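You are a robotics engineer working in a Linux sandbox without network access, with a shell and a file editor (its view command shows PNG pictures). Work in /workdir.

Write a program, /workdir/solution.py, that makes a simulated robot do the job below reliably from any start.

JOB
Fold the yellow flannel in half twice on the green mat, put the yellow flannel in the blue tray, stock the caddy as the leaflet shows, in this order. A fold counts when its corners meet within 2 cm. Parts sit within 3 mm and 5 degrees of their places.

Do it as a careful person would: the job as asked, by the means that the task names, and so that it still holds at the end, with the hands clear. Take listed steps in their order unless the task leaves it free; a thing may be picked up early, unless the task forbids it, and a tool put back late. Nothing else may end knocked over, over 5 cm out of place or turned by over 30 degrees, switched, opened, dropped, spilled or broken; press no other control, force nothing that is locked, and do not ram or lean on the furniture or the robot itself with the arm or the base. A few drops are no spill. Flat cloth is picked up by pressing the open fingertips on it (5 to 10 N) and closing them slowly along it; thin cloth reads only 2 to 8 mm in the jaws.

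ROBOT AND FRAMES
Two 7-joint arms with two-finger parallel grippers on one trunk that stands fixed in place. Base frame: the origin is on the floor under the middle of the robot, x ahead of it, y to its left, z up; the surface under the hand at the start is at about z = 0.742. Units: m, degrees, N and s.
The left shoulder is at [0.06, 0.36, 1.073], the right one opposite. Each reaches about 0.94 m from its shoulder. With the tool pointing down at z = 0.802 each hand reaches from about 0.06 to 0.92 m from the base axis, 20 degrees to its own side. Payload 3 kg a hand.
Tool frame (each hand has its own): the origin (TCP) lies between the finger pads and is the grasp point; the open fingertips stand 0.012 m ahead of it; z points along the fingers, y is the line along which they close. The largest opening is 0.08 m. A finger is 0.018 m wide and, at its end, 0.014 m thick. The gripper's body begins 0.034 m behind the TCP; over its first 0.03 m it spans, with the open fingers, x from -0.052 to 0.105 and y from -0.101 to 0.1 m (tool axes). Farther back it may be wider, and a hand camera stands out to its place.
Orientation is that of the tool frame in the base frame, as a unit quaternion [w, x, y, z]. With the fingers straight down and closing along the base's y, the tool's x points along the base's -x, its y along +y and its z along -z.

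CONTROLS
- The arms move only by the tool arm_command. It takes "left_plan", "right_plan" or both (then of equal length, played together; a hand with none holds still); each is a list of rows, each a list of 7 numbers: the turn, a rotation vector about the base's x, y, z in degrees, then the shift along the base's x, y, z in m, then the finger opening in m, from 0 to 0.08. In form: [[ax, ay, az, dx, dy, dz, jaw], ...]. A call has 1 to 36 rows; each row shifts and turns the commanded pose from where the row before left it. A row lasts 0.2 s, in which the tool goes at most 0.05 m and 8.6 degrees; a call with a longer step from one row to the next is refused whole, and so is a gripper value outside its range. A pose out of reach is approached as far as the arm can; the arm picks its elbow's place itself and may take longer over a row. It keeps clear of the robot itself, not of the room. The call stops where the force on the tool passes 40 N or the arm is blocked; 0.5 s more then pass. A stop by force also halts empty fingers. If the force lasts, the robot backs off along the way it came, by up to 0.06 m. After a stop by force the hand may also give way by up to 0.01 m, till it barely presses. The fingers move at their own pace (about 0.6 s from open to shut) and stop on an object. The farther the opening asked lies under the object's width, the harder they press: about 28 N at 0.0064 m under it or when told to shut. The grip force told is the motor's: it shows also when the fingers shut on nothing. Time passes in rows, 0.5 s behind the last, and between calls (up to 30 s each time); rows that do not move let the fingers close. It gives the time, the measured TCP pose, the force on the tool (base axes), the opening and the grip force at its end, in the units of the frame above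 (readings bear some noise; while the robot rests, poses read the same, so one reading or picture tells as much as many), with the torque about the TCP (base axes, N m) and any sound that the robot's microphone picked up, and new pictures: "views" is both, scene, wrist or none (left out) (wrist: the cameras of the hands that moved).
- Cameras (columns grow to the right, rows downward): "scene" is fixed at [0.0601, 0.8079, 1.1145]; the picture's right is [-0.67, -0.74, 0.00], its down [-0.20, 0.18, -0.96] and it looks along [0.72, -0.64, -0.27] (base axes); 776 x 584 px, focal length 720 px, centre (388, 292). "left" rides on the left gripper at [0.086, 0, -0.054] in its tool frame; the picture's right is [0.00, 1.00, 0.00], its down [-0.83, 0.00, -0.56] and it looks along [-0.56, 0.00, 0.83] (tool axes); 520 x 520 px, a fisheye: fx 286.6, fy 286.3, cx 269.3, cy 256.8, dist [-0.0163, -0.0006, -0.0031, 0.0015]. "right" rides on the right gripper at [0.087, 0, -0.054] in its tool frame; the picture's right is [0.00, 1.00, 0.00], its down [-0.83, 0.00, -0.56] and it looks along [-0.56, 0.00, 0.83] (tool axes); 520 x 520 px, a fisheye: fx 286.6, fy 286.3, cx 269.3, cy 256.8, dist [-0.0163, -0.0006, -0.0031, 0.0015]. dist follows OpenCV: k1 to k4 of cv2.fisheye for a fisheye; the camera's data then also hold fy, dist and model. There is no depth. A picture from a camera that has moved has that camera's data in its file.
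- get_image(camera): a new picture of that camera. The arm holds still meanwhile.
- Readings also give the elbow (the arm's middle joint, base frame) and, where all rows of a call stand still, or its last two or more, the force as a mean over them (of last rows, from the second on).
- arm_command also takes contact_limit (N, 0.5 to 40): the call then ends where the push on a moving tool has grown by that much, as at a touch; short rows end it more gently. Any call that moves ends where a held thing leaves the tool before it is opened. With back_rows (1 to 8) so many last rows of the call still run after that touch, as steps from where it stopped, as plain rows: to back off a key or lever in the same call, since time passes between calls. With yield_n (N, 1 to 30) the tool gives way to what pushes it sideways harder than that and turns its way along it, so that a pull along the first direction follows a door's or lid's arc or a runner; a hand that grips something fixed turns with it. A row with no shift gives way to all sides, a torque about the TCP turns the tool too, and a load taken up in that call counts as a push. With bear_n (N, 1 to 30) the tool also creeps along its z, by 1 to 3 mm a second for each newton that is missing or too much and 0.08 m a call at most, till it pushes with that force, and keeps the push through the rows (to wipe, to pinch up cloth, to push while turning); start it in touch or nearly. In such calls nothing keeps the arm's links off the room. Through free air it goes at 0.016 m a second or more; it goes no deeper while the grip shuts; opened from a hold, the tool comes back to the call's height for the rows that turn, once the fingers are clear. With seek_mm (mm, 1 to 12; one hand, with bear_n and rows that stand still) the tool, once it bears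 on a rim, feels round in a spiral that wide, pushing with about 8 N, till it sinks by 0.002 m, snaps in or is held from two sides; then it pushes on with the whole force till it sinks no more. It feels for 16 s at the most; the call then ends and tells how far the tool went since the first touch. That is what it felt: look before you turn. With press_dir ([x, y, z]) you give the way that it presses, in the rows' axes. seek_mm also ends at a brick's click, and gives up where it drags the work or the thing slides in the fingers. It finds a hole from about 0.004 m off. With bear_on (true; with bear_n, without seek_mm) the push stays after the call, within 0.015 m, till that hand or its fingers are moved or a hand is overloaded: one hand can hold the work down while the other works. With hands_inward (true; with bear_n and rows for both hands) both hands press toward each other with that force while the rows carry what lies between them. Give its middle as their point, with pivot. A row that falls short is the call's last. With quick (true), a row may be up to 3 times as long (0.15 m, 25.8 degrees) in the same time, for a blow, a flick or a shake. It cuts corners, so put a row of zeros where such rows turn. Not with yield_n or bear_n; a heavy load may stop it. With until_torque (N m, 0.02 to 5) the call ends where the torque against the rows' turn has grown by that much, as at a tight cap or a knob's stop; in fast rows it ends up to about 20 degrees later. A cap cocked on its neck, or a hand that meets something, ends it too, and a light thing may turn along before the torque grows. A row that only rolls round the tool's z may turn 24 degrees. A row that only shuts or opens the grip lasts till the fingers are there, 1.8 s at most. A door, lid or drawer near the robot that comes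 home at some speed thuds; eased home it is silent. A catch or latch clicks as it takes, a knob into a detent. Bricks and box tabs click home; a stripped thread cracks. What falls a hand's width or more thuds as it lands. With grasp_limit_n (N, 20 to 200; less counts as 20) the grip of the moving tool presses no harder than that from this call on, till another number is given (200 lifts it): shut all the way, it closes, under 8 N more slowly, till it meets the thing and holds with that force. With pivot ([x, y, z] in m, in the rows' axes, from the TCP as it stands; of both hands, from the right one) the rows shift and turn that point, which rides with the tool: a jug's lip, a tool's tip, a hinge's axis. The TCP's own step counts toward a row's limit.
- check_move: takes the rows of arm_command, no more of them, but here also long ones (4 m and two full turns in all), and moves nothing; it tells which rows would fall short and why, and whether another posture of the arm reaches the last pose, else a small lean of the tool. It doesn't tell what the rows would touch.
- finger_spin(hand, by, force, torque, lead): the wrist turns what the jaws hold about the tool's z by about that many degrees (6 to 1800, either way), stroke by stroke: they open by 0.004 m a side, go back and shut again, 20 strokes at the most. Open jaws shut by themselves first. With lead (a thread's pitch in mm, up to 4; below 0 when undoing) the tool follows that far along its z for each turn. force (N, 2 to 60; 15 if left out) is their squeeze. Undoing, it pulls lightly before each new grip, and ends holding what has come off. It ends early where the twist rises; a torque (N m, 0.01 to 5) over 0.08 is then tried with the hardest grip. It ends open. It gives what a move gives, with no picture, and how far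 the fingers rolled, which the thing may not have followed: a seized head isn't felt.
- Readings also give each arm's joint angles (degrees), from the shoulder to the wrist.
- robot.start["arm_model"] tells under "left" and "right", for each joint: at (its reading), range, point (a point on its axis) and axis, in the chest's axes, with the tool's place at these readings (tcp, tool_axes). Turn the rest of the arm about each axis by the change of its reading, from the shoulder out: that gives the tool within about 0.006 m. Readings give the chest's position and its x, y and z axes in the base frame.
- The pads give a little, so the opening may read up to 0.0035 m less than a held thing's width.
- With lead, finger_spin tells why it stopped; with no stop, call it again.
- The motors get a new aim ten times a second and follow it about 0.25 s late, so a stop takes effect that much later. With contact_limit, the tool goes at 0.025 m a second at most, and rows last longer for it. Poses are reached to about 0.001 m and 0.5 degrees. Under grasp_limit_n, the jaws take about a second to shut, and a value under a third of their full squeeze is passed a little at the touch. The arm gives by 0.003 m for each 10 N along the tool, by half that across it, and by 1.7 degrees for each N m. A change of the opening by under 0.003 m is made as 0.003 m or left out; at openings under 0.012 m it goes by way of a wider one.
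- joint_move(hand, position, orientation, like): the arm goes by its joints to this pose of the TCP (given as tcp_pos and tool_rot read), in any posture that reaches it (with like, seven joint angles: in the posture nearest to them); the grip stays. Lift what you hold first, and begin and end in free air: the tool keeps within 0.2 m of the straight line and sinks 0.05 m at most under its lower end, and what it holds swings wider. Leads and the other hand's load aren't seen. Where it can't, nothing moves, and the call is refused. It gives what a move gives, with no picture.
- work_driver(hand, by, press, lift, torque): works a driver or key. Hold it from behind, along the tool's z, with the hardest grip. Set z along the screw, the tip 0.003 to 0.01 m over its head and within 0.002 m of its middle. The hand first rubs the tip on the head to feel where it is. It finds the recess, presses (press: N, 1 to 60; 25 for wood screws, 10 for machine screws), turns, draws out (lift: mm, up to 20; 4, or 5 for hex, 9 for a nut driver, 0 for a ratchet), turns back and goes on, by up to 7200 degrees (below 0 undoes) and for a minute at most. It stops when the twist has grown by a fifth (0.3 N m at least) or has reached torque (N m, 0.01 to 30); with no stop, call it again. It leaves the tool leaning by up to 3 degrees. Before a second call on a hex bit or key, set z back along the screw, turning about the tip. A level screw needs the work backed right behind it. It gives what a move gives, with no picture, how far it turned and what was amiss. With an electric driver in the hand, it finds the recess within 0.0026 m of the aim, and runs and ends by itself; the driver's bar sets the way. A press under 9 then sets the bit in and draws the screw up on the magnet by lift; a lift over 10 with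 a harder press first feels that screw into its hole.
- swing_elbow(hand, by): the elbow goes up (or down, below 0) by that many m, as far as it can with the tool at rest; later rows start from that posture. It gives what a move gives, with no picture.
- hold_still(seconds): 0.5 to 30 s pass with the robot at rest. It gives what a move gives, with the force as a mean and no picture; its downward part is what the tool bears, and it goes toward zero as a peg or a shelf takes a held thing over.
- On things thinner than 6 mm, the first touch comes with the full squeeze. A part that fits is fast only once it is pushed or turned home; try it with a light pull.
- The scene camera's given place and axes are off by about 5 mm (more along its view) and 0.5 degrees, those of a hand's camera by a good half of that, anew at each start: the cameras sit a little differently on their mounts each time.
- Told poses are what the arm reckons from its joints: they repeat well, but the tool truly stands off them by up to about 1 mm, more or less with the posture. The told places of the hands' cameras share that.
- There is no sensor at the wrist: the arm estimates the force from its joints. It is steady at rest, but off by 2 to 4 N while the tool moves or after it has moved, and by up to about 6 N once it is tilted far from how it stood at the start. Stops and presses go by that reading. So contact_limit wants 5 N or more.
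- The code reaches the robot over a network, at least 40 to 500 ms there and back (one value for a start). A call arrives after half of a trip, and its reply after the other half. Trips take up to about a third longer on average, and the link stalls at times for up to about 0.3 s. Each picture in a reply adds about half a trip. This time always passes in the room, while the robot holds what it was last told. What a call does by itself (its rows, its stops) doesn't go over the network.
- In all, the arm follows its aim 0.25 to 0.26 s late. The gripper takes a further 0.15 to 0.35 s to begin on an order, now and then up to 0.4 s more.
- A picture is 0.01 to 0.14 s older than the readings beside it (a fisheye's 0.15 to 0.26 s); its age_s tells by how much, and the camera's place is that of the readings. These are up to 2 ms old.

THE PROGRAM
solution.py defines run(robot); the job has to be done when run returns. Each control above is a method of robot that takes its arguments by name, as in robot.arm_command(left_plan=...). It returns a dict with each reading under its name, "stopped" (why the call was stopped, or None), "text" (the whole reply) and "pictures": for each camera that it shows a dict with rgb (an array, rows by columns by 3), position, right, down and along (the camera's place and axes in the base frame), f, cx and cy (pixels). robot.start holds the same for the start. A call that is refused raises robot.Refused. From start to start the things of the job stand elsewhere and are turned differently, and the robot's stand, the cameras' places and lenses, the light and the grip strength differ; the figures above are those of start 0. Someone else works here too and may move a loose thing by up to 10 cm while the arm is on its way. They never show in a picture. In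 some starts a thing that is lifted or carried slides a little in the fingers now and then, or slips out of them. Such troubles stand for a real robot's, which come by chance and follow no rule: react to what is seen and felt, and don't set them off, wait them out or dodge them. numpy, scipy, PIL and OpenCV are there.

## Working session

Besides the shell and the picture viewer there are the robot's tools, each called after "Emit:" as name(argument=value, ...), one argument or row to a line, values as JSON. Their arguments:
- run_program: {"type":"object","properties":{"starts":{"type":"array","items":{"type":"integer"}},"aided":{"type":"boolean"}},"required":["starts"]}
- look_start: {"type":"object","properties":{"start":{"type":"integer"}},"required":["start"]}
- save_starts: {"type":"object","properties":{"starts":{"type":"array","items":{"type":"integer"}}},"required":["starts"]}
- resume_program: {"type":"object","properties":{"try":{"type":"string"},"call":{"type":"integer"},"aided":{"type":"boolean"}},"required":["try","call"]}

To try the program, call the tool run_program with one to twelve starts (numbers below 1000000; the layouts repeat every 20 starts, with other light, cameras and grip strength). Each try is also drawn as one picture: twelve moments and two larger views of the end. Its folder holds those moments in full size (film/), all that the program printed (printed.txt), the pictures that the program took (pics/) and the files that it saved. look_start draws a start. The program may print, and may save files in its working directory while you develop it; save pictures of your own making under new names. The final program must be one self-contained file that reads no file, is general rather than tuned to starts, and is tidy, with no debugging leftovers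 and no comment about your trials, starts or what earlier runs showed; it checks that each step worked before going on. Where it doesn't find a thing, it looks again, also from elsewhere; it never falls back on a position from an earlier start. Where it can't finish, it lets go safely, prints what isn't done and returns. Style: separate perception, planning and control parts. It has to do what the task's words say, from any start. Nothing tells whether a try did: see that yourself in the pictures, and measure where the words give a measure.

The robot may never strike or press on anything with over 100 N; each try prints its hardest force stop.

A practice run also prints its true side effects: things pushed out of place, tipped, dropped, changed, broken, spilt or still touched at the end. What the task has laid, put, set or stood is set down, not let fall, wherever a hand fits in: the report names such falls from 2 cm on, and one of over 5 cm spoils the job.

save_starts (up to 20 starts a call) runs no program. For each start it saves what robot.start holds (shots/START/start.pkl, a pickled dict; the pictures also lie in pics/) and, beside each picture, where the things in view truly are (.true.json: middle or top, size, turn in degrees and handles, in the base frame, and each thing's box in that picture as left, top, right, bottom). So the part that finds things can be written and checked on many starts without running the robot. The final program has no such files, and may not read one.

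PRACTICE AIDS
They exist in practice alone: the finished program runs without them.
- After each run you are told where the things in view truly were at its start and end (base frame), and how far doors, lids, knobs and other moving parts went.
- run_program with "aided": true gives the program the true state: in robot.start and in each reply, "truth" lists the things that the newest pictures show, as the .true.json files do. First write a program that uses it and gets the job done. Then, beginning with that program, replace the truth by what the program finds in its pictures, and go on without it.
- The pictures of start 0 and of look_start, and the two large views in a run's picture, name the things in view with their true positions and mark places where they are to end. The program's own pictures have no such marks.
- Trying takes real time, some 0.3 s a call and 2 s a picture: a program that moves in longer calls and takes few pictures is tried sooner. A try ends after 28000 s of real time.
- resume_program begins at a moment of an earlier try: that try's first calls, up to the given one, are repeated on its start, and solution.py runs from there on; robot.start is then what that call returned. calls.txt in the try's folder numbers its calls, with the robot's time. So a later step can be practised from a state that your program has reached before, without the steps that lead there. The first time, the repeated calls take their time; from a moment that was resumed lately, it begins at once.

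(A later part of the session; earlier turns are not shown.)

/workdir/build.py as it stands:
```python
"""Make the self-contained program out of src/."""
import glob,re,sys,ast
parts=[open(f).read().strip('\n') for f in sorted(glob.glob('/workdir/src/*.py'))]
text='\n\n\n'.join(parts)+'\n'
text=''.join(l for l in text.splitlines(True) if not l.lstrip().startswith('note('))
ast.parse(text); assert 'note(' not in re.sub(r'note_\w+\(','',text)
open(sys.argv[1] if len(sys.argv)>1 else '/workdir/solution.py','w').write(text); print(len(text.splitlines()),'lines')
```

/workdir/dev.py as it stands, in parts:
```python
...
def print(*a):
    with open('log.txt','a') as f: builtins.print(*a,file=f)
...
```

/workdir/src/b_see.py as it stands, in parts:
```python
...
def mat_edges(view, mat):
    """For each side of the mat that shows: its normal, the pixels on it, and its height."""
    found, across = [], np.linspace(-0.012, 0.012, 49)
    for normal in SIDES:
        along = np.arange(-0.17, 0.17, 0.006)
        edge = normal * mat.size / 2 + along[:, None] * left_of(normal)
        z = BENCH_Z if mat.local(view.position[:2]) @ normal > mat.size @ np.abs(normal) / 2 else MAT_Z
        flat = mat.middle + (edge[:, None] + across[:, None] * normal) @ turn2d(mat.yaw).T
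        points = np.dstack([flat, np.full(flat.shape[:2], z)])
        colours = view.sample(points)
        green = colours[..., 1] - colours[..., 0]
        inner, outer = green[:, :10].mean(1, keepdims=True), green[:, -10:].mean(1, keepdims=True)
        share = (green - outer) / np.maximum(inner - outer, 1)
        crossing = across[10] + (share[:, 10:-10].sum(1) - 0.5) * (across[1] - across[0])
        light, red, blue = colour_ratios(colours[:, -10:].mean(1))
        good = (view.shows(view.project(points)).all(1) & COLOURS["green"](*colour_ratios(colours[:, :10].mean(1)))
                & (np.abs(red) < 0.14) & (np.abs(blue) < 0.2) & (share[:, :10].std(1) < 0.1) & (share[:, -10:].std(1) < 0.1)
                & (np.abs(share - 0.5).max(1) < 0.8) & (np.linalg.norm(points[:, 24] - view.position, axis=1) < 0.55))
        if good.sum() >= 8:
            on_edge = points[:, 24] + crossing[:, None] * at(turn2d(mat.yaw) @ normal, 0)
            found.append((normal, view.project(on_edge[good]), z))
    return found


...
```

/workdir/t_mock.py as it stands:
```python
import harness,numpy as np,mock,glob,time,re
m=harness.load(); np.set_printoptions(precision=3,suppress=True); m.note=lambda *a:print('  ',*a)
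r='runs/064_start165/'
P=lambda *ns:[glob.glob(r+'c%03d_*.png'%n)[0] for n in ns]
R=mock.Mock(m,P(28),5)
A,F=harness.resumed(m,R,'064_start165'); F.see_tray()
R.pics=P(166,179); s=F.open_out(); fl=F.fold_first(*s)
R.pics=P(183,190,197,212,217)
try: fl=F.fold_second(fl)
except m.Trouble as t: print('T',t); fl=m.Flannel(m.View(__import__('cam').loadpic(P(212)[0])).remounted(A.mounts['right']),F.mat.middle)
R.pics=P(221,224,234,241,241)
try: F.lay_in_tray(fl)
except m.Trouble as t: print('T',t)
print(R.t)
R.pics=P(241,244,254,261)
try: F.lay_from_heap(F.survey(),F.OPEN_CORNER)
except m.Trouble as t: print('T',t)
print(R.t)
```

```bash
cd /workdir; cat src/h_stock.py src/e_caddy.py
```

```text
# ======================================================================================
# Control: the caddy
# ======================================================================================

LOOKOUTS = [(0.6, 0.4, 1.06, 0), (0.68, 0.3, 1.0, 0), (0.72, 0.5, 0.98, -50), (0.62, 0.1, 1.02, 0), (0.74, 0.25, 0.98, -110),
            (0.76, 0.35, 0.96, 60)]     # for the left hand: x, aside of the mat's middle, z and yaw


class Stocker:
    """Moves the caddy and its parts."""

    def __init__(self, arms, mat):
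        self.arms, self.bench = arms, Bench(mat)
        self.origin = None      # the grip with which the thing in hand was picked up
        self.free_from = None   # the y from which on parts may be stood aside
        self.stood_aside = []

    # ---- moving empty hands and looking

    def travel(self, hand, goal):
        """Take an empty hand somewhere, once the other is out of its way."""
        hindrance = self.arms.park("left" if hand == "right" else "right")
        if hindrance:
            raise Trouble(hindrance)
        self.arms.move(**{hand: self.arms.way_to(hand, goal)})

    def survey(self):
        """Find the caddy and all parts anew, from more and more sides until all show."""
        bench, missing, views = self.bench, [CADDY, *PARTS], []
        self.arms.jaw["left"] = JAW_MAX
        for x, aside, z, yaw in LOOKOUTS + LOOKOUTS[:2]:
            self.travel("left", reaching("left", (x, bench.mat.middle[1] + aside, z), yaw))
            views.append(self.arms.look("left"))
            if len(views) > 1:
                missing = bench.survey(views[-2:], missing, bench.SURE if len(views) < len(LOOKOUTS) else bench.LIKELY)
                if not missing:
                    return
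        raise Trouble(f"the {missing[0].name} is nowhere to be seen")

    # ---- taking and setting down

    def lower(self, hand, depth):
        """Go straight down by depth at most, until something is touched; returns how far the hand went."""
        start, count = self.arms.pose(hand).pos[2], int(np.ceil(depth / 0.004))
        self.arms.play({hand: [[0, 0, 0, 0, 0, -depth / count, self.arms.jaw[hand]]] * count}, contact_limit=7)
        return start - self.arms.pose(hand).pos[2]

    def in_hand(self, grip):
        return self.arms.jaw[grip.hand] == 0 and abs(self.arms.width(grip.hand) - grip.width + 0.001) < 0.0045

    def choose(self, ways):
        """The first of some (cost, pick, place) that the arm can follow."""
        for _, pick, place in ways[:12]:
            if self.arms.possible(**{pick.hand: self.arms.way_to(pick.hand, pick.pose)
                                     + crossing(pick.pose, place.pose, max(pick.pose.pos[2], place.pose.pos[2]) + 0.06)}):
                note("chose", _, pick.hand, pick.pose.yaw, pick.pose.lean, place.pose.yaw, place.pose.lean)
                return pick, place
        return None

    def take(self, grip, open_by=OPEN_BY):
        """Make sure from close by where the thing is, and grip it."""
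        arms, hand = self.arms, grip.hand
        arms.jaw[hand] = grip.width + open_by
        self.travel(hand, grip.pose.raised(0.06))
        view = arms.look(hand)
        grip = grip.taking_to(self.bench.refit(grip.body, view))
        self.bench.check(view)
        gap = np.clip(grip.body.corners[:, 2].max() + 0.018 - grip.pose.pos[2], 0.016, 0.06)
        arms.move(speed=0.1, **{hand: [grip.pose.raised(0.06), grip.pose.raised(gap)]})
        if self.lower(hand, gap) < gap - 0.003:
            raise Trouble(f"the fingers ran into something at the {grip.body.shape.name}")
        arms.grip(**{hand: 0.0})
        if not self.in_hand(grip):
            arms.grip(**{hand: grip.width + open_by})
            raise Trouble(f"the fingers missed the {grip.body.shape.name}")
        pose = arms.pose(hand)
        squeezed = pose.axes[:, 1] * ((pose.pos - grip.pose.pos) @ pose.axes[:, 1])
        self.origin = replace(grip, pose=pose, body=grip.body.moved([0, 0, 0], squeezed))
        return self.origin

    def carry(self, grip, goal):
        """Take the held part to where the hand has the pose goal."""
        hand = grip.hand
        self.arms.move(speed=0.13, **{hand: carrying_path(self.bench, grip.with_hand_at(self.arms.pose(hand)), goal)})
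        if not self.in_hand(grip):
            raise Trouble(f"the {grip.body.shape.name} slipped out of the fingers")
        return grip.with_hand_at(self.arms.pose(hand))

    def release(self, grip):
        """Ease off, open the fingers and draw them up."""
        arms, hand = self.arms, grip.hand
        arms.play({hand: [[0, 0, 0, 0, 0, 0.0005, 0.0], [0] * 6 + [grip.width + RELEASE_BY]]})
        self.origin = None
        arms.move(speed=0.1, **{hand: arms.pose(hand).raised(0.06)})

    def set_down(self, grip, place):
        """Carry the held part to a free place and stand it there."""
        self.carry(grip, place.pose.raised(0.02))
        self.lower(grip.hand, 0.026)
        self.release(grip)
        self.bench.enter(place.body)

    def put_back(self):
        """After a mishap: set down what the hand still holds where it came from."""
        grip = self.origin
        if grip is not None and self.in_hand(grip):
            try:
                return self.set_down(grip, grip) if grip.body.shape is not CADDY else self.release(grip)
            except Trouble:
                if self.in_hand(grip):
                    self.lower(grip.hand, 0.14)
                    self.release(grip)
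        self.origin = None

    def stand_aside(self, body, reserved=()):
        """Stand a part on a roomy spot; says whether there was a way to."""
        way = self.choose(transfers(self.bench, body, list(free_stands(self.bench, body, self.free_from, reserved))))
        note("STAGE aside", body.shape.name, way is not None)
        if way is not None:
            grip = self.take(way[0])
            self.set_down(grip, grip.taking_to(way[1].body))
            self.bench.refit(way[1].body, self.arms.look(grip.hand))
        return way is not None

    # ---- the caddy

    def line_up(self, grip, hover):
        """See the held part and its hole in one picture, and move the hand until the one hangs over the other."""
        arms, bench, hand, part = self.arms, self.bench, grip.hand, grip.body.shape
        for _ in range(4):
            view, grip = arms.look(hand), grip.with_hand_at(arms.pose(hand))
            held, share = bench.see_held(grip.body, grip.pose, view)
            note("held", part.name, share, (held.middle - grip.body.middle) @ grip.pose.axes, held.tilt)
            if share < 0.4:
                raise Trouble(f"the {part.name} does not show between the fingers")
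            bench.refit(bench.bodies[CADDY], view, held)
            seat, seen = bench.place_of(part), replace(grip, body=held)
            turn = (0 if part.is_round else wrap(seat.yaw - held.yaw, 180)) * UP
            if held.tilt > 3:
                grip, turn = seen, turn + held.tilt * unit(np.cross(held.axes[:, 2], UP))
            shift = seat.pos + hover * UP - held.pos
            note("off", shift, turn)
            if np.linalg.norm(shift[:2]) < 0.0006 and np.linalg.norm(turn) < 1:
                break
            goal = seen.taking_to(held.moved(turn, shift, held.pos)).pose
            if room_for(bench, hand, goal.raised(-hover), grip.width, bench.others(part), CADDY) < 0:
                raise Trouble(f"the {part.name} has turned too far in the fingers")
            arms.move(speed=0.04, **{hand: goal})

    def insert(self, grip, place):
        """Put the held part into its hole. It may have slid down in the fingers, but by less than the hole is deep."""
        arms, bench, hand, part = self.arms, self.bench, grip.hand, grip.body.shape
        hover, slide = hover_for(bench, place), 0.0
        grip = self.carry(grip, place.pose.raised(hover))

        def short_by():
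            return grip.with_hand_at(arms.pose(hand)).body.pos[2] - bench.place_of(part).pos[2]

        for feel in (False, False, True):
            self.line_up(replace(grip, body=grip.body.moved([0, 0, 0], -slide * UP)), hover)
            self.lower(hand, short_by() + 0.006)
            if feel and short_by() > MOST_SLIDE:
                arms.play({hand: [[0] * 7] * 10}, bear_n=9, seek_mm=4, press_dir=DOWN)
                self.lower(hand, max(short_by(), 0) + 0.006)
            note("STAGE sank", part.name, short_by(), hover)
            if short_by() < MOST_SLIDE:
                break
            slide = np.clip(short_by() - HOLE_DEPTH, 0, MOST_SLIDE)
            arms.move(speed=0.04, **{hand: arms.pose(hand).raised(hover - HOLE_DEPTH)})
        else:
            raise Trouble(f"the {part.name} does not go into its hole")
        self.release(grip)
        view = arms.look(hand)
        bench.refit(bench.bodies[CADDY], view, bench.place_of(part))
        if not bench.note_seated(part, [view]):
            raise Trouble(f"the {part.name} does not show in its place")

    def draw_caddy_near(self):
        """Shift the caddy just so far that the hands reach all its places."""
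        arms, bench = self.arms, self.bench
        stages, blocking = caddy_shift(bench)
        note("STAGE shift", stages[-1].pos - bench.bodies[CADDY].pos, stages[-1].yaw - bench.bodies[CADDY].yaw, len(blocking))
        for body in blocking:
            if not self.stand_aside(body, stages):
                raise Trouble(f"the {body.shape.name} is in the caddy's way")
        picks = [(grip.cost(bench, WEB_OPEN_BY, bench.bodies.values(), CADDY) + 8 * np.linalg.norm((grip.pose.pos - grip.body.pos)[:2]), grip)
                 for grip in caddy_grips("left", bench.bodies[CADDY])]
        ways = [(cost + max(grip.taking_to(stage).cost(bench, WEB_OPEN_BY, bench.loose()) for stage in stages), grip, grip.taking_to(stages[-1]))
                for cost, grip in picks if cost < np.inf]
        way = self.choose(sorted((way for way in ways if way[0] < np.inf), key=lambda way: way[0]))
        if way is None:
            return self.make_room(bench.bodies[CADDY], stages)
        grip = self.take(way[0], WEB_OPEN_BY)
        arms.move(speed=0.05, left=[grip.pose.raised(0.012), grip.taking_to(stages[-1]).pose.raised(0.012)])
        self.lower("left", 0.016)
        self.release(grip)
        bench.enter(stages[-1])
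        self.survey()

    def make_room(self, around, reserved=()):
        """Stand the loose part aside that is nearest to a body and has not been yet."""
        for body in sorted(self.bench.loose(), key=lambda body: np.linalg.norm(body.middle - around.middle)):
            if self.try_aside(body, reserved):
                return
        self.stood_aside.clear()
        raise Trouble(f"the hands find no room at the {around.shape.name}")

    def try_aside(self, body, reserved=()):
        """Stand a part aside unless it stands aside already; says whether that was done."""
        if body.shape in self.stood_aside and body.tilt < 20:
            return False
        done = self.stand_aside(body, reserved)
        self.stood_aside += [body.shape] * done
        return done

    def stock_next(self):
        """One step toward the stocked caddy."""
        bench = self.bench
        body, caddy = bench.loose()[0], bench.bodies[CADDY]
        if not can_be_stocked(bench, caddy, [loose.shape for loose in bench.loose()], BEARABLE):
            return self.draw_caddy_near()
        for awkward in hard_to_seat(bench):
            if self.try_aside(awkward):
                return
        seat = bench.place_of(body.shape)
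        way = self.choose(transfers(bench, body, twins(seat), CADDY)) if body.tilt < 20 else None
        if way is not None:
            grip = self.take(way[0])
            self.insert(grip, grip.taking_to(way[1].body))
        else:
            self.make_room(body if can_be_seated(bench, body.shape, caddy, bench.others(body.shape), BEARABLE + 0.2) else seat)

    def work(self, step, done):
        """Repeat a step until a fresh survey shows that all is done; after a mishap, survey again."""
        fresh, mishaps = False, 0
        for _ in range(40):
            try:
                if not fresh:
                    self.survey()
                if done():
                    return
                step()
                fresh = not done()
            except Trouble as trouble:
                note("mishap", trouble)
                self.put_back()
                fresh, mishaps = False, mishaps + 1
                if mishaps > 8:
                    raise
        raise Trouble("the parts do not stay where they are put")

    def near_mat(self):
        """The parts that the left hand could brush while it works on the flannel; the taller, the farther out."""
        return [body for body in self.bench.loose()
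                if body.middle[1] - self.bench.mat.middle[1] < 0.17 + 1.3 * np.ptp(body.corners[:, 2])]

    def clear_next(self):
        body = self.near_mat()[0]
        if not self.stand_aside(body):
            self.make_room(body)

    def clear_mat(self):
        self.free_from, self.stood_aside = self.bench.mat.middle[1] + 0.32, []
        self.work(self.clear_next, lambda: not self.near_mat())

    def stock(self):
        self.free_from, self.stood_aside = self.bench.mat.middle[1], []
        self.work(self.stock_next, lambda: not self.bench.loose())


# ======================================================================================
# Planning: moving the caddy's parts
# ======================================================================================

ROLL_MIDDLE, ROLL_RANGE = {"left": -45.0, "right": 45.0}, 150.0     # the wrist's turn from the shoulder's bearing
GRIP_HEIGHT = {"bottle": 0.056, "orange bob": 0.037, "grey bob": 0.04, "bar": 0.048}
TILTS = sorted(range(-65, 66, 5), key=abs)
OPEN_BY, RELEASE_BY = 0.014, 0.008      # how much wider than a part the fingers stand before and after holding it
WEB_OPEN_BY = 0.01
EASY, BEARABLE = 1.0, 1.25              # limits for a pose's awkwardness
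HOLE_DEPTH = CADDY.size[2] - HOLE_FLOOR
MOST_SLIDE = 0.0165                     # a part that slides farther down leaves the fingertips
CAMERA = np.array([0.086, 0.0, -0.054])     # in the tool frame


def twins(body):
    """The poses that look the same as this one, being turned about its own axis."""
    return [body.moved(turn * body.axes[:, 2], 0) for turn in range(0, 360, 10 if body.shape.is_round else 180)]


def tool_pose(hand, pos, axes):
    return Pose.from_rotation(pos, Rotation.from_matrix(axes), bearing(hand, pos) + ROLL_MIDDLE[hand])


def room_for(bench, hand, pose, jaw, obstacles, touched=None):
    """How far the hand and the wrist behind it stay from the bench, the leaflet and these bodies, up to 3 cm.
    The fingers may come close to the touched shape."""
    palm, fingers = Body(PALM, pose.pos, pose.axes), Body(fingers_at(round(jaw, 3)), pose.pos, pose.axes)
    wrist = wrist_centre(hand, pose)
    arm = unit(SHOULDER[hand] - wrist)
    balls = wrist + np.array([[0, 0], [0, 0.06], [0, -0.06], [0.06, 0.05], [0.06, -0.05], [0.13, 0]]) @ [
        arm, unit(np.cross(arm, pose.axes[:, 2]))]
    gaps = [palm.points[:, 2].min() - MAT_Z, balls[:, 2].min() - 0.055 - MAT_Z,
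            bench.leaflet_gap(palm.points), bench.leaflet_gap(fingers.points)]
    for other in obstacles:
        gaps += [palm.gap_to(other), spatial.distance.cdist(balls, other.points).min() - 0.055]
        gaps += [fingers.gap_to(other)] if other.shape is not touched else []
    return min(gaps)


def awkwardness(bench, hand, pose, jaw, obstacles, touched=None):
    """A cost for working in this pose; infinite where the arm does not reach it or has no room."""
    reach, roll = stretch(hand, pose), pose.yaw - bearing(hand, pose.pos)
    if reach > FULL_STRETCH - 0.003 or abs(roll - ROLL_MIDDLE[hand]) > ROLL_RANGE or np.linalg.norm(pose.lean) > 66:
        return np.inf
    room = room_for(bench, hand, pose, jaw, obstacles, touched)
    if room < 0.003:
        return np.inf
    return np.linalg.norm(pose.lean) / 60 + abs(roll) / 400 + 60 * max(0.014 - room, 0) + 40 * max(reach - 0.69, 0)


@dataclass(frozen=True, eq=False)
class Grip:
    """A hand on a body, and the body's width between the fingers."""
    hand: str
    pose: Pose
    body: Body
    width: float

    def taking_to(self, goal):
        """The same grip when the body stands as goal does."""
        turn = goal.axes @ self.body.axes.T
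        return replace(self, pose=tool_pose(self.hand, goal.pos + turn @ (self.pose.pos - self.body.pos), turn @ self.pose.axes), body=goal)

    def with_hand_at(self, pose):
        """The same grip when the hand has moved."""
        turn = pose.axes @ self.pose.axes.T
        return replace(self, pose=pose, body=Body(self.body.shape, pose.pos + turn @ (self.body.pos - self.pose.pos), turn @ self.body.axes))

    def cost(self, bench, open_by, obstacles, touched=None):
        return awkwardness(bench, self.hand, self.pose, self.width + open_by, obstacles, touched)


def grips_on(hand, body, tilt):
    """The grips near a part's top whose fingers close level, tipped about that line by tilt from the part's axis.
    Those that are tipped far stay a little short of the axis, which adds to the arm's reach."""
    height, lowest = GRIP_HEIGHT.get(body.shape.name, GRIP_HEIGHT["bar"]), body.corners[:, 2].min() + 0.018
    ends = [body] if body.shape.is_round or body.tilt < 45 else [body, body.moved(180 * body.axes[:, 0], 0)]
    for end, turn in itertools.product(ends, range(0, 360, 10 if body.shape.is_round else 90)):
        short = np.sign(tilt) * (abs(tilt) > 35) * (0.006 if body.shape.is_round or turn % 180 else 0.011)
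        pos, axes = end.world(at(-short * heading(turn), height + 0.004 * (abs(tilt) > 35))), end.axes @ Pose(UP, turn, tilt * heading(turn)).axes
        if abs(axes[2, 1]) < 0.13 and axes[2, 2] < -0.4:
            yield Grip(hand, tool_pose(hand, at(pos, max(pos[2], lowest)), axes), end, body.shape.size[0 if turn % 180 == 90 else 1])


def transfers(bench, body, goals, touched=None):
    """Ways to take a part to one of the goals, as the grips that pick it up and set it down; the easiest first."""
    others, found = bench.others(body.shape), []
    for hand, tilt in itertools.product(HANDS, TILTS):
        if found and body.tilt < 45 and abs(tilt) / 30 > min(way[0] for way in found) + 0.3:
            continue
        picks = sorted(((grip.cost(bench, OPEN_BY, others), grip) for grip in grips_on(hand, body, tilt)), key=lambda pick: pick[0])
        for cost, pick in picks[:1] if body.shape.is_round and body.tilt < 45 else picks:
            if cost < np.inf:
                places = [pick.taking_to(goal) for goal in goals]
                found.append(min(((cost + place.cost(bench, RELEASE_BY, others, touched), pick, place) for place in places),
                                 key=lambda way: way[0]))
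    return [way for way in sorted(found, key=lambda way: way[0]) if way[0] < np.inf]


def can_be_seated(bench, part, caddy, obstacles, limit):
    """Whether some grip puts the part in its place at a cost under the limit."""
    return any(grip.cost(bench, RELEASE_BY, obstacles, CADDY) < limit for tilt in TILTS if abs(tilt) / 60 < limit
               for hand in HANDS for grip in grips_on(hand, seated(part, caddy), tilt))


def can_be_stocked(bench, caddy, parts, limit):
    """Whether the hands could put these parts in, one after the other, if the caddy stood so."""
    return all(can_be_seated(bench, part, caddy, [caddy] + [seated(other, caddy) for other in PARTS if other not in parts[k:]], limit)
               for k, part in reversed(list(enumerate(parts))))


def hard_to_seat(bench):
    """The loose parts that could not go straight to their places with ease when their turn comes."""
    trial = copy.copy(bench)
    trial.bodies = dict(bench.bodies)
    for body in bench.loose():
        seat = bench.place_of(body.shape)
        ways = transfers(trial, body, twins(seat), CADDY) if body.tilt < 20 else []
        if not ways or ways[0][0] > 2:
            yield body
        trial.bodies[body.shape] = seat


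def hover_for(bench, place):
    """How far over its seat a held part is lined up: clear of the caddy, and where nothing hides it from the camera."""
    for hover in np.arange(HOLE_DEPTH + MOST_SLIDE, 0.1, 0.008):
        eye = place.pose.raised(hover).pos + place.pose.axes @ CAMERA
        if not any(other.hides(eye, place.body.points + (hover - 0.008) * UP).any() for other in bench.others(place.body.shape)):
            break
    return hover


def caddy_grips(hand, caddy):
    """Grips on the wood between two holes, with a fingertip in each."""
    webs = (((0.0, -0.0115), 0.0257, 0), ((-0.0371, 0.022), 0.0328, 90), ((0.0387, 0.022), 0.0363, 90),
            ((-0.033, -0.036), 0.0288, 90), ((0.033, -0.036), 0.0288, 90))
    for (place, width, across), flip, tilt in itertools.product(webs, (0, 180), range(-45, 46, 5)):
        way = np.sign(tilt) * heading(across + flip)
        own = Pose(at(place - min(abs(tilt) / 10000, 0.002) * way, CADDY.size[2] + 0.001), across + flip, abs(tilt) * way)
        tips = Body(fingers_at(round(width + WEB_OPEN_BY, 3)), own.pos, own.axes).points
        if all(max(cv2.pointPolygonTest(1000 * hole.astype(np.float32), 1000 * tip[:2], True) for hole in CADDY.holes) > 1.5
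               for tip in tips[tips[:, 2] < CADDY.size[2] + 0.001]):
            yield Grip(hand, tool_pose(hand, caddy.world(own.pos), caddy.axes @ own.axes), caddy, width)


def caddy_shift(bench):
    """The least shift that lets the hands reach all empty places in the caddy, as its stages and the parts in their way."""
    caddy, loose = bench.bodies[CADDY], bench.loose()
    home, ways = bearing("left", caddy.pos) + 180, []
    for far, aside, turn in itertools.product((0.025, 0.045, 0.07, 0.1, 0.14), (0, -40, 40, -80, 80), (0, -27, 27, -60, 60)):
        stages = [caddy.moved([0, 0, share * turn], at(share * far * heading(home + aside), 0)) for share in np.linspace(0.2, 1, 5)]
        if all(bench.leaflet_gap(stage.points) > min(bench.leaflet_gap(caddy.points), 0.01) - 0.002 for stage in stages):
            blocking = [body for body in loose if min(body.gap_to(stage) for stage in stages) < 0.012]
            ways.append((far + abs(turn) / 1200 + abs(aside) / 8000 + 0.05 * len(blocking), stages, blocking))
    for _, stages, blocking in sorted(ways, key=lambda way: way[0]):
        if can_be_stocked(bench, stages[-1], [body.shape for body in loose], EASY):
            return stages, blocking
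    raise Trouble("the caddy's places are out of reach")


def free_stands(bench, body, beyond, reserved=()):
    """The part standing, turned every way, on roomy spots near it that lie left of the line y = beyond."""
    spots = np.moveaxis(np.mgrid[bench.low[0] + 0.09:0.77:0.01, beyond:bench.high[1] - 0.09:0.01], 0, -1).reshape(-1, 2)
    taken = np.concatenate([other.points[:, :2] for other in [*bench.others(body.shape), *reserved]])
    cost = (10 * np.maximum(0.11 - spatial.distance.cdist(spots, taken).min(1), 0) + np.linalg.norm(spots - body.middle[:2], axis=1)
            + (np.abs(bench.mat.outside_by(spots)) < 0.035))
    for _ in range(2):
        spot = spots[np.argmin(cost)]
        cost += np.linalg.norm(spots - spot, axis=1) < 0.07
        yield from (Body.standing(body.shape, at(spot, bench.floor(spot)), yaw) for yaw in range(0, 360, 20))


def crossing(start, goal, height):
    """A path that rises, crosses at this height and comes down."""
    return [start.raised(height - start.pos[2]), goal.raised(height - goal.pos[2]), goal]


def carrying_path(bench, grip, goal):
    """The lowest crossing on which neither the hand nor the part in it comes near anything."""
    others, least = bench.others(grip.body.shape), max(grip.pose.pos[2] + 0.015, goal.pos[2])
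    count = int(np.linalg.norm(goal.pos - grip.pose.pos) / 0.012 + abs(goal.yaw - grip.pose.yaw) / 6) + 5
    for height in np.arange(least, least + 0.13, 0.01):
        path = crossing(grip.pose, goal, height)
        grips = (grip.with_hand_at(path[0].blend(path[1], share)) for share in np.linspace(0, 1, count))
        if all(room_for(bench, grip.hand, moving.pose, grip.width, others, CADDY) > 0.012
               and moving.body.points[:, 2].min() > MAT_Z + 0.01
               and all(moving.body.gap_to(other) > 0.014 for other in others) for moving in grips):
            break
    return path
```

```bash
cd /workdir; sed -i 's/        light, red, blue = colour_ratios(colours\[:, -10:\].mean(1))/        _, red, blue = colour_ratios(colours[:, -10:].mean(1))/' src/b_see.py; python3 t_mock.py | tail -3; rm -rf src_068; cp -r src src_068; python3 build.py; python3 -c "
import solution; print(solution.run)"; grep -n "open(\|import " solution.py | head -20
```

```text
   short
T the arms find no way
189.60000000000005
2241 lines
<function run at 0x7ff877928fe0>
6:import contextlib
7:import copy
8:import itertools
9:from dataclasses import dataclass, field, replace
10:from functools import cached_property, lru_cache
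12:import cv2
13:import numpy as np
14:from scipy import ndimage, optimize, spatial
15:from scipy.spatial.transform import Rotation
```

Emit:
run_program(
  starts=[200,201,202,203,204,205,206,207,208,209,210,211],
)

```text
start 200: the program ran to its end; ended at 614 s after 328 calls; force stops 1, the hardest at 40 N; side effects: none; picture: runs/068_start200/film.png
truly, at the start (base frame, m): yellow flannel middle [0.716, -0.055, 0.763], its own corners [[0.7, 0.059, 0.743], [0.766, -0.032, 0.745], [0.677, -0.169, 0.743], [0.727, -0.04, 0.784]], 20% lying open; green mat top [0.758, -0.02, 0.742], turned -90.0 degrees; tray top [0.728, -0.36, 0.744], turned -90.0 degrees; polishing caddy middle [0.847, 0.21, 0.758], turned 90.0 degrees; polish bottle middle [0.674, 0.305, 0.783], turned -44.0 degrees; large felt bob middle [0.567, 0.485, 0.771], turned -173.0 degrees; small felt bob middle [0.702, 0.447, 0.773], turned -116.0 degrees; compound bar middle [0.615, 0.239, 0.767], turned 113.0 degrees; compound bar middle [0.631, 0.386, 0.767], turned 55.0 degrees; compound bar middle [0.752, 0.365, 0.767], turned 10.0 degrees; blue tray middle [0.728, -0.36, 0.755], turned -90.0 degrees
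truly, at the end (base frame, m): yellow flannel middle [0.739, -0.356, 0.749], its own corners [[0.685, -0.264, 0.746], [0.684, -0.263, 0.753], [0.693, -0.263, 0.752], [0.69, -0.266, 0.745]], 26% lying open; green mat top [0.758, -0.02, 0.742], turned -90.0 degrees; tray top [0.728, -0.36, 0.744], turned -90.0 degrees; polishing caddy middle [0.805, 0.219, 0.758], turned 90.0 degrees; polish bottle middle [0.783, 0.15, 0.798], turned -69.0 degrees; large felt bob middle [0.782, 0.22, 0.785], turned 117.0 degrees; small felt bob middle [0.783, 0.29, 0.785], turned -105.0 degrees; compound bar middle [0.84, 0.22, 0.781], turned 90.0 degrees; compound bar middle [0.84, 0.285, 0.78], turned 91.0 degrees; compound bar middle [0.841, 0.153, 0.782], turned 90.0 degrees; blue tray middle [0.728, -0.36, 0.755], turned -90.0 degrees
The flannel lies folded in the tray and the caddy is stocked.

start 201: the program ran to its end; ended at 493 s after 274 calls; force stops 1, the hardest at 40 N; side effects: none; picture: runs/068_start201/film.png
truly, at the start (base frame, m): yellow flannel middle [0.737, -0.068, 0.761], its own corners [[0.763, 0.04, 0.743], [0.795, -0.071, 0.743], [0.637, -0.129, 0.745], [0.743, -0.106, 0.778]], 22% lying open; green mat top [0.758, -0.07, 0.742], turned -90.0 degrees; tray top [0.728, -0.41, 0.744], turned -90.0 degrees; polishing caddy middle [0.856, 0.32, 0.756], turned -123.0 degrees; polish bottle middle [0.58, 0.295, 0.783], turned -93.0 degrees; large felt bob middle [0.609, 0.374, 0.771], turned 51.0 degrees; small felt bob middle [0.713, 0.341, 0.773], turned -143.0 degrees; compound bar middle [0.681, 0.427, 0.767], turned -44.0 degrees; compound bar middle [0.585, 0.437, 0.767], turned -4.0 degrees; compound bar middle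 [0.612, 0.193, 0.767], turned -172.0 degrees; blue tray middle [0.728, -0.41, 0.755], turned -90.0 degrees
truly, at the end (base frame, m): yellow flannel middle [0.739, -0.41, 0.749], its own corners [[0.69, -0.316, 0.745], [0.687, -0.32, 0.751], [0.684, -0.32, 0.75], [0.683, -0.319, 0.748]], 26% lying open; green mat top [0.758, -0.07, 0.742], turned -90.0 degrees; tray top [0.728, -0.41, 0.744], turned -90.0 degrees; polishing caddy middle [0.854, 0.319, 0.756], turned -123.0 degrees; polish bottle middle [0.91, 0.366, 0.795], turned -86.0 degrees; large felt bob middle [0.872, 0.307, 0.783], turned 178.0 degrees; small felt bob middle [0.835, 0.249, 0.785], turned -155.0 degrees; compound bar middle [0.825, 0.339, 0.779], turned -123.0 degrees; compound bar middle [0.788, 0.284, 0.779], turned -123.0 degrees; compound bar middle [0.859, 0.394, 0.779], turned -123.0 degrees; blue tray middle [0.728, -0.41, 0.755], turned -90.0 degrees
The flannel lies folded in the tray and the caddy is stocked.

start 202: the program ran to its end; ended at 515 s after 289 calls; force stops 1, the hardest at 40 N; side effects: none; picture: runs/068_start202/film.png
truly, at the start (base frame, m): yellow flannel middle [0.753, -0.175, 0.76], its own corners [[0.768, -0.07, 0.743], [0.799, -0.175, 0.743], [0.661, -0.215, 0.743], [0.739, -0.171, 0.786]], 22% lying open; green mat top [0.758, -0.12, 0.742], turned -90.0 degrees; tray top [0.728, -0.46, 0.744], turned -90.0 degrees; polishing caddy middle [0.839, 0.196, 0.756], turned 87.0 degrees; polish bottle middle [0.731, 0.328, 0.783], turned -99.0 degrees; large felt bob middle [0.713, 0.167, 0.771], turned 60.0 degrees; small felt bob middle [0.732, 0.258, 0.773], turned -14.0 degrees; compound bar middle [0.579, 0.157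, 0.767], turned 73.0 degrees; compound bar middle [0.674, 0.448, 0.767], turned 170.0 degrees; compound bar middle [0.624, 0.242, 0.767], turned 163.0 degrees; blue tray middle [0.728, -0.46, 0.755], turned -90.0 degrees
truly, at the end (base frame, m): yellow flannel middle [0.739, -0.453, 0.748], its own corners [[0.689, -0.359, 0.745], [0.683, -0.365, 0.749], [0.68, -0.364, 0.748], [0.683, -0.363, 0.746]], 26% lying open; green mat top [0.758, -0.12, 0.742], turned -90.0 degrees; tray top [0.728, -0.46, 0.744], turned -90.0 degrees; polishing caddy middle [0.822, 0.217, 0.756], turned 87.0 degrees; polish bottle middle [0.797, 0.148, 0.795], turned -141.0 degrees; large felt bob middle [0.8, 0.218, 0.783], turned 117.0 degrees; small felt bob middle [0.802, 0.288, 0.785], turned 23.0 degrees; compound bar middle [0.857, 0.215, 0.779], turned 87.0 degrees; compound bar middle [0.86, 0.281, 0.779], turned 87.0 degrees; compound bar middle [0.854, 0.149, 0.779], turned 88.0 degrees; blue tray middle [0.728, -0.46, 0.755], turned -90.0 degrees
The flannel lies folded in the tray and the caddy is stocked.

start 203: the program ran to its end; ended at 762 s after 387 calls; force stops 1, the hardest at 40 N; side effects: none; picture: runs/068_start203/film.png
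truly, at the start (base frame, m): yellow flannel middle [0.774, -0.187, 0.764], its own corners [[0.724, -0.105, 0.743], [0.807, -0.16, 0.743], [0.736, -0.298, 0.748], [0.801, -0.216, 0.789]], 19% lying open; green mat top [0.758, -0.22, 0.742], turned -90.0 degrees; tray top [0.728, -0.56, 0.744], turned -90.0 degrees; polishing caddy middle [0.876, 0.14, 0.756], turned 16.0 degrees; polish bottle middle [0.796, -0.055, 0.785], turned 86.0 degrees; large felt bob middle [0.587, 0.169, 0.771], turned -169.0 degrees; small felt bob middle [0.643, 0.047, 0.773], turned 98.0 degrees; compound bar middle [0.702, 0.322, 0.767], turned 159.0 degrees; compound bar middle [0.59, 0.096, 0.767], turned -178.0 degrees; compound bar middle [0.705, 0.156, 0.767], turned 56.0 degrees; blue tray middle [0.728, -0.56, 0.755], turned -90.0 degrees
truly, at the end (base frame, m): yellow flannel middle [0.742, -0.55, 0.749], its own corners [[0.698, -0.453, 0.757], [0.693, -0.456, 0.753], [0.697, -0.458, 0.755], [0.701, -0.455, 0.746]], 26% lying open; green mat top [0.758, -0.22, 0.742], turned -90.0 degrees; tray top [0.728, -0.56, 0.744], turned -90.0 degrees; polishing caddy middle [0.808, 0.189, 0.756], turned 17.0 degrees; polish bottle middle [0.734, 0.189, 0.795], turned 104.0 degrees; large felt bob middle [0.801, 0.21, 0.783], turned -142.0 degrees; small felt bob middle [0.868, 0.231, 0.785], turned 85.0 degrees; compound bar middle [0.818, 0.154, 0.779], turned -163.0 degrees; compound bar middle [0.881, 0.174, 0.779], turned -163.0 degrees; compound bar middle [0.755, 0.136, 0.779], turned -163.0 degrees; blue tray middle [0.728, -0.56, 0.755], turned -90.0 degrees
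The flannel lies folded in the tray and the caddy is stocked.

start 204: the program ran to its end; ended at 1440 s after 734 calls; force stops 0; side effects: none; picture: runs/068_start204/film.png
truly, at the start (base frame, m): yellow flannel middle [0.732, -0.138, 0.761], its own corners [[0.688, -0.034, 0.743], [0.77, -0.1, 0.743], [0.679, -0.243, 0.743], [0.811, -0.172, 0.743]], 21% lying open; green mat top [0.758, -0.07, 0.742], turned -90.0 degrees; tray top [0.728, -0.41, 0.744], turned -90.0 degrees; polishing caddy middle [0.858, 0.25, 0.756], turned 39.0 degrees; polish bottle middle [0.585, 0.263, 0.783], turned 79.0 degrees; large felt bob middle [0.681, 0.234, 0.771], turned 175.0 degrees; small felt bob middle [0.818, 0.395, 0.773], turned 4.0 degrees; compound bar middle [0.696, 0.299, 0.767], turned 84.0 degrees; compound bar middle [0.666, 0.35, 0.767], turned -177.0 degrees; compound bar middle [0.57, 0.191, 0.767], turned 31.0 degrees; blue tray middle [0.728, -0.41, 0.755], turned -90.0 degrees
truly, at the end (base frame, m): yellow flannel middle [0.74, -0.409, 0.749], its own corners [[0.681, -0.323, 0.748], [0.685, -0.321, 0.747], [0.688, -0.324, 0.763], [0.682, -0.316, 0.75]], 26% lying open; green mat top [0.758, -0.07, 0.742], turned -90.0 degrees; tray top [0.728, -0.41, 0.744], turned -90.0 degrees; polishing caddy middle [0.832, 0.253, 0.756], turned 12.0 degrees; polish bottle middle [0.758, 0.26, 0.795], turned 101.0 degrees; large felt bob middle [0.828, 0.275, 0.783], turned 136.0 degrees; small felt bob middle [0.895, 0.289, 0.785], turned -4.0 degrees; compound bar middle [0.839, 0.219, 0.779], turned 12.0 degrees; compound bar middle [0.904, 0.232, 0.779], turned -168.0 degrees; compound bar middle [0.774, 0.205, 0.779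], turned 12.0 degrees; blue tray middle [0.728, -0.41, 0.755], turned -90.0 degrees
The flannel lies folded in the tray and the caddy is stocked.

start 205: the program ran to its end; ended at 544 s after 296 calls; force stops 0; side effects: none; picture: runs/068_start205/film.png
truly, at the start (base frame, m): yellow flannel middle [0.768, -0.149, 0.762], its own corners [[0.803, -0.043, 0.743], [0.824, -0.162, 0.743], [0.669, -0.216, 0.743], [0.761, -0.183, 0.783]], 24% lying open; green mat top [0.758, -0.12, 0.742], turned -90.0 degrees; tray top [0.728, -0.46, 0.744], turned -90.0 degrees; polishing caddy middle [0.815, 0.106, 0.758], turned -121.0 degrees; polish bottle middle [0.667, 0.193, 0.783], turned -28.0 degrees; large felt bob middle [0.683, 0.304, 0.771], turned -78.0 degrees; small felt bob middle [0.566, 0.4, 0.773], turned -152.0 degrees; compound bar middle [0.734, 0.403, 0.767], turned -173.0 degrees; compound bar middle [0.575, 0.253, 0.767], turned 65.0 degrees; compound bar middle [0.602, 0.14, 0.767], turned 20.0 degrees; blue tray middle [0.728, -0.46, 0.755], turned -90.0 degrees
truly, at the end (base frame, m): yellow flannel middle [0.739, -0.455, 0.749], its own corners [[0.686, -0.365, 0.746], [0.688, -0.362, 0.745], [0.684, -0.365, 0.752], [0.682, -0.364, 0.75]], 25% lying open; green mat top [0.758, -0.12, 0.742], turned -90.0 degrees; tray top [0.728, -0.46, 0.744], turned -90.0 degrees; polishing caddy middle [0.815, 0.106, 0.758], turned -121.0 degrees; polish bottle middle [0.869, 0.156, 0.796], turned -29.0 degrees; large felt bob middle [0.833, 0.096, 0.785], turned -169.0 degrees; small felt bob middle [0.798, 0.036, 0.788], turned -173.0 degrees; compound bar middle [0.783, 0.125, 0.781], turned -121.0 degrees; compound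 bar middle [0.75, 0.069, 0.782], turned 60.0 degrees; compound bar middle [0.818, 0.182, 0.78], turned 59.0 degrees; blue tray middle [0.728, -0.46, 0.755], turned -90.0 degrees
The flannel lies folded in the tray and the caddy is stocked.

start 206: the program ran to its end; ended at 1183 s after 573 calls; force stops 6, the hardest at 40 N; side effects: none; picture: runs/068_start206/film.png
truly, at the start (base frame, m): yellow flannel middle [0.763, 0.037, 0.759], its own corners [[0.737, 0.154, 0.743], [0.808, 0.076, 0.743], [0.722, -0.068, 0.743], [0.803, 0.034, 0.751]], 21% lying open; green mat top [0.758, 0.08, 0.742], turned -90.0 degrees; tray top [0.728, -0.26, 0.744], turned -90.0 degrees; polishing caddy middle [0.864, 0.468, 0.756], turned -61.0 degrees; polish bottle middle [0.674, 0.347, 0.783], turned -98.0 degrees; large felt bob middle [0.665, 0.49, 0.771], turned 175.0 degrees; small felt bob middle [0.654, 0.575, 0.773], turned -39.0 degrees; compound bar middle [0.667, 0.41, 0.767], turned 46.0 degrees; compound bar middle [0.576, 0.382, 0.767], turned -2.0 degrees; compound bar middle [0.594, 0.453, 0.767], turned -92.0 degrees; blue tray middle [0.728, -0.26, 0.755], turned -90.0 degrees
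truly, at the end (base frame, m): yellow flannel middle [0.736, -0.246, 0.749], its own corners [[0.694, -0.152, 0.77], [0.695, -0.158, 0.767], [0.702, -0.153, 0.761], [0.69, -0.153, 0.757]], 26% lying open; green mat top [0.758, 0.08, 0.742], turned -90.0 degrees; tray top [0.728, -0.26, 0.744], turned -90.0 degrees; polishing caddy middle [0.863, 0.468, 0.756], turned -61.0 degrees; polish bottle middle [0.847, 0.54, 0.795], turned -39.0 degrees; large felt bob middle [0.881, 0.479, 0.783], turned 174.0 degrees; small felt bob middle [0.916, 0.418, 0.785], turned -39.0 degrees; compound bar middle [0.832, 0.45, 0.779], turned 119.0 degrees; compound bar middle [0.863, 0.392, 0.779], turned -61.0 degrees; compound bar middle [0.799, 0.507, 0.779], turned -61.0 degrees; blue tray middle [0.728, -0.26, 0.755], turned -90.0 degrees
The flannel lies folded in the tray and the caddy is stocked.

start 207: the program ran to its end; ended at 1625 s after 843 calls; force stops 0; side effects: none; picture: runs/068_start207/film.png
truly, at the start (base frame, m): yellow flannel middle [0.751, -0.152, 0.761], its own corners [[0.78, -0.047, 0.743], [0.808, -0.159, 0.743], [0.64, -0.212, 0.744], [0.755, -0.175, 0.782]], 24% lying open; tray top [0.778, -0.46, 0.744], turned -90.0 degrees; polishing caddy middle [0.823, 0.228, 0.756], turned -77.0 degrees; polish bottle middle [0.628, 0.389, 0.783], turned -106.0 degrees; large felt bob middle [0.646, 0.148, 0.771], turned 20.0 degrees; small felt bob middle [0.944, 0.241, 0.773], turned 164.0 degrees; compound bar middle [0.711, 0.234, 0.767], turned -72.0 degrees; compound bar middle [0.801, 0.442, 0.767], turned -80.0 degrees; compound bar middle [0.625, 0.231, 0.767], turned 88.0 degrees; blue tray middle [0.778,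 -0.46, 0.755], turned -90.0 degrees
truly, at the end (base frame, m): yellow flannel middle [0.79, -0.449, 0.75], its own corners [[0.742, -0.355, 0.758], [0.748, -0.354, 0.748], [0.747, -0.355, 0.75], [0.741, -0.355, 0.748]], 25% lying open; green mat top [0.808, -0.12, 0.742], turned -90.0 degrees; tray top [0.778, -0.46, 0.744], turned -90.0 degrees; polishing caddy middle [0.823, 0.228, 0.756], turned -77.0 degrees; polish bottle middle [0.829, 0.301, 0.795], turned -133.0 degrees; large felt bob middle [0.844, 0.233, 0.783], turned 13.0 degrees; small felt bob middle [0.859, 0.165, 0.785], turned 57.0 degrees; compound bar middle [0.788, 0.22, 0.779], turned -77.0 degrees; compound bar middle [0.802, 0.156, 0.779], turned -77.0 degrees; compound bar middle [0.774, 0.285, 0.779], turned 103.0 degrees; blue tray middle [0.778, -0.46, 0.755], turned -90.0 degrees
The flannel lies folded in the tray and the caddy is stocked.

start 208: the program ran to its end; ended at 490 s after 303 calls; force stops 1, the hardest at 40 N; side effects: none; picture: runs/068_start208/film.png
truly, at the start (base frame, m): yellow flannel middle [0.698, -0.112, 0.764], its own corners [[0.664, 0.002, 0.743], [0.737, -0.081, 0.743], [0.678, -0.24, 0.743], [0.741, -0.109, 0.76]], 19% lying open; green mat top [0.758, -0.07, 0.742], turned -90.0 degrees; tray top [0.728, -0.41, 0.744], turned -90.0 degrees; polishing caddy middle [0.823, 0.24, 0.757], turned -69.0 degrees; polish bottle middle [0.662, 0.379, 0.783], turned 35.0 degrees; large felt bob middle [0.571, 0.222, 0.771], turned -71.0 degrees; small felt bob middle [0.582, 0.37, 0.773], turned -115.0 degrees; compound bar middle [0.9, 0.422, 0.767], turned -39.0 degrees; compound bar middle [0.689, 0.268, 0.767],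 turned -12.0 degrees; compound bar middle [0.66, 0.199, 0.767], turned -171.0 degrees; blue tray middle [0.728, -0.41, 0.755], turned -90.0 degrees
truly, at the end (base frame, m): yellow flannel middle [0.74, -0.404, 0.75], its own corners [[0.697, -0.308, 0.745], [0.689, -0.313, 0.753], [0.689, -0.311, 0.752], [0.689, -0.311, 0.75]], 25% lying open; green mat top [0.758, -0.07, 0.742], turned -90.0 degrees; tray top [0.728, -0.41, 0.744], turned -90.0 degrees; polishing caddy middle [0.823, 0.24, 0.757], turned -69.0 degrees; polish bottle middle [0.818, 0.313, 0.795], turned 15.0 degrees; large felt bob middle [0.844, 0.249, 0.784], turned -70.0 degrees; small felt bob middle [0.868, 0.183, 0.787], turned -124.0 degrees; compound bar middle [0.789, 0.228, 0.781], turned -70.0 degrees; compound bar middle [0.813, 0.166, 0.781], turned -70.0 degrees; compound bar middle [0.766, 0.288, 0.78], turned -70.0 degrees; blue tray middle [0.728, -0.41, 0.755], turned -90.0 degrees
The flannel lies folded in the tray and the caddy is stocked.

start 209: the program ran to its end; ended at 772 s after 418 calls; force stops 1, the hardest at 40 N; side effects: none; picture: runs/068_start209/film.png
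truly, at the start (base frame, m): yellow flannel middle [0.804, -0.111, 0.761], its own corners [[0.767, -0.013, 0.743], [0.846, -0.083, 0.748], [0.761, -0.23, 0.743], [0.828, -0.108, 0.769]], 22% lying open; green mat top [0.758, -0.12, 0.742], turned -90.0 degrees; tray top [0.728, -0.46, 0.744], turned -90.0 degrees; polishing caddy middle [0.865, 0.307, 0.756], turned 137.0 degrees; polish bottle middle [0.698, 0.15, 0.783], turned -174.0 degrees; large felt bob middle [0.644, 0.367, 0.771], turned -99.0 degrees; small felt bob middle [0.592, 0.27, 0.773], turned -1.0 degrees; compound bar middle [0.631, 0.188, 0.767], turned -30.0 degrees; compound bar middle [0.692, 0.265, 0.767], turned -49.0 degrees; compound bar middle [0.569, 0.176, 0.767], turned -173.0 degrees
truly, at the end (base frame, m): yellow flannel middle [0.74, -0.45, 0.749], its own corners [[0.693, -0.353, 0.757], [0.688, -0.355, 0.757], [0.694, -0.356, 0.758], [0.697, -0.359, 0.751]], 26% lying open; green mat top [0.758, -0.12, 0.742], turned -90.0 degrees; tray top [0.728, -0.46, 0.744], turned -90.0 degrees; polishing caddy middle [0.841, 0.306, 0.756], turned 77.0 degrees; polish bottle middle [0.804, 0.243, 0.795], turned -138.0 degrees; large felt bob middle [0.82, 0.311, 0.783], turned -72.0 degrees; small felt bob middle [0.836, 0.379, 0.785], turned -4.0 degrees; compound bar middle [0.876, 0.299, 0.779], turned -103.0 degrees; compound bar middle [0.891, 0.363, 0.779], turned 76.0 degrees; compound bar middle [0.862, 0.234, 0.779], turned -103.0 degrees; blue tray middle [0.728, -0.46, 0.755], turned -90.0 degrees
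The flannel lies folded in the tray and the caddy is stocked.

start 210: the program ran to its end; ended at 738 s after 410 calls; force stops 0; side effects: none; picture: runs/068_start210/film.png
truly, at the start (base frame, m): yellow flannel middle [0.809, -0.165, 0.759], its own corners [[0.791, -0.049, 0.743], [0.863, -0.125, 0.743], [0.768, -0.283, 0.743], [0.779, -0.192, 0.782]], 26% lying open; green mat top [0.758, -0.12, 0.742], turned -90.0 degrees; tray top [0.728, -0.46, 0.744], turned -90.0 degrees; polishing caddy middle [0.81, 0.317, 0.756], turned 110.0 degrees; polish bottle middle [0.765, 0.164, 0.783], turned -71.0 degrees; large felt bob middle [0.643, 0.415, 0.771], turned 8.0 degrees; small felt bob middle [0.667, 0.209, 0.773], turned 162.0 degrees; compound bar middle [0.565, 0.288, 0.767], turned -24.0 degrees; compound bar middle [0.668, 0.324, 0.767], turned -33.0 degrees; compound bar middle [0.696, 0.155, 0.767], turned -161.0 degrees
truly, at the end (base frame, m): yellow flannel middle [0.738, -0.449, 0.748], its own corners [[0.69, -0.354, 0.754], [0.692, -0.354, 0.751], [0.689, -0.359, 0.757], [0.684, -0.358, 0.753]], 26% lying open; green mat top [0.758, -0.12, 0.742], turned -90.0 degrees; tray top [0.728, -0.46, 0.744], turned -90.0 degrees; polishing caddy middle [0.809, 0.317, 0.756], turned 110.0 degrees; polish bottle middle [0.812, 0.244, 0.795], turned -101.0 degrees; large felt bob middle [0.789, 0.309, 0.783], turned -22.0 degrees; small felt bob middle [0.766, 0.375, 0.785], turned -169.0 degrees; compound bar middle [0.843, 0.328, 0.779], turned -71.0 degrees; compound bar middle [0.82, 0.391, 0.779], turned -70.0 degrees; compound bar middle [0.865, 0.267, 0.779], turned -70.0 degrees; blue tray middle [0.728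, -0.46, 0.755], turned -90.0 degrees
The flannel lies folded in the tray and the caddy is stocked.

start 211: the program ran to its end; ended at 498 s after 284 calls; force stops 1, the hardest at 40 N; side effects: none; picture: runs/068_start211/film.png
truly, at the start (base frame, m): yellow flannel middle [0.675, -0.085, 0.761], its own corners [[0.689, 0.032, 0.743], [0.724, -0.076, 0.743], [0.583, -0.177, 0.743], [0.752, -0.163, 0.746]], 25% lying open; green mat top [0.758, -0.02, 0.742], turned -90.0 degrees; tray top [0.728, -0.36, 0.744], turned -90.0 degrees; polishing caddy middle [0.85, 0.25, 0.757], turned 141.0 degrees; polish bottle middle [0.804, 0.459, 0.783], turned -7.0 degrees; large felt bob middle [0.688, 0.419, 0.771], turned -12.0 degrees; small felt bob middle [0.75, 0.416, 0.773], turned 16.0 degrees; compound bar middle [0.591, 0.369, 0.767], turned 132.0 degrees; compound bar middle [0.592, 0.442, 0.767], turned 162.0 degrees; compound bar middle [0.615, 0.287, 0.767], turned 97.0 degrees; blue tray middle [0.728, -0.36, 0.755], turned -90.0 degrees
truly, at the end (base frame, m): yellow flannel middle [0.742, -0.351, 0.749], its own corners [[0.703, -0.254, 0.755], [0.692, -0.265, 0.755], [0.691, -0.261, 0.754], [0.694, -0.254, 0.756]], 26% lying open; green mat top [0.758, -0.02, 0.742], turned -90.0 degrees; tray top [0.728, -0.36, 0.744], turned -90.0 degrees; polishing caddy middle [0.826, 0.254, 0.757], turned 81.0 degrees; polish bottle middle [0.793, 0.19, 0.797], turned -67.0 degrees; large felt bob middle [0.804, 0.258, 0.784], turned 8.0 degrees; small felt bob middle [0.816, 0.326, 0.785], turned 17.0 degrees; compound bar middle [0.862, 0.249, 0.781], turned 81.0 degrees; compound bar middle [0.872, 0.315, 0.78], turned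 81.0 degrees; compound bar middle [0.851, 0.184, 0.782], turned 81.0 degrees; blue tray middle [0.728, -0.36, 0.755], turned -90.0 degrees
The flannel lies folded in the tray and the caddy is stocked.
```

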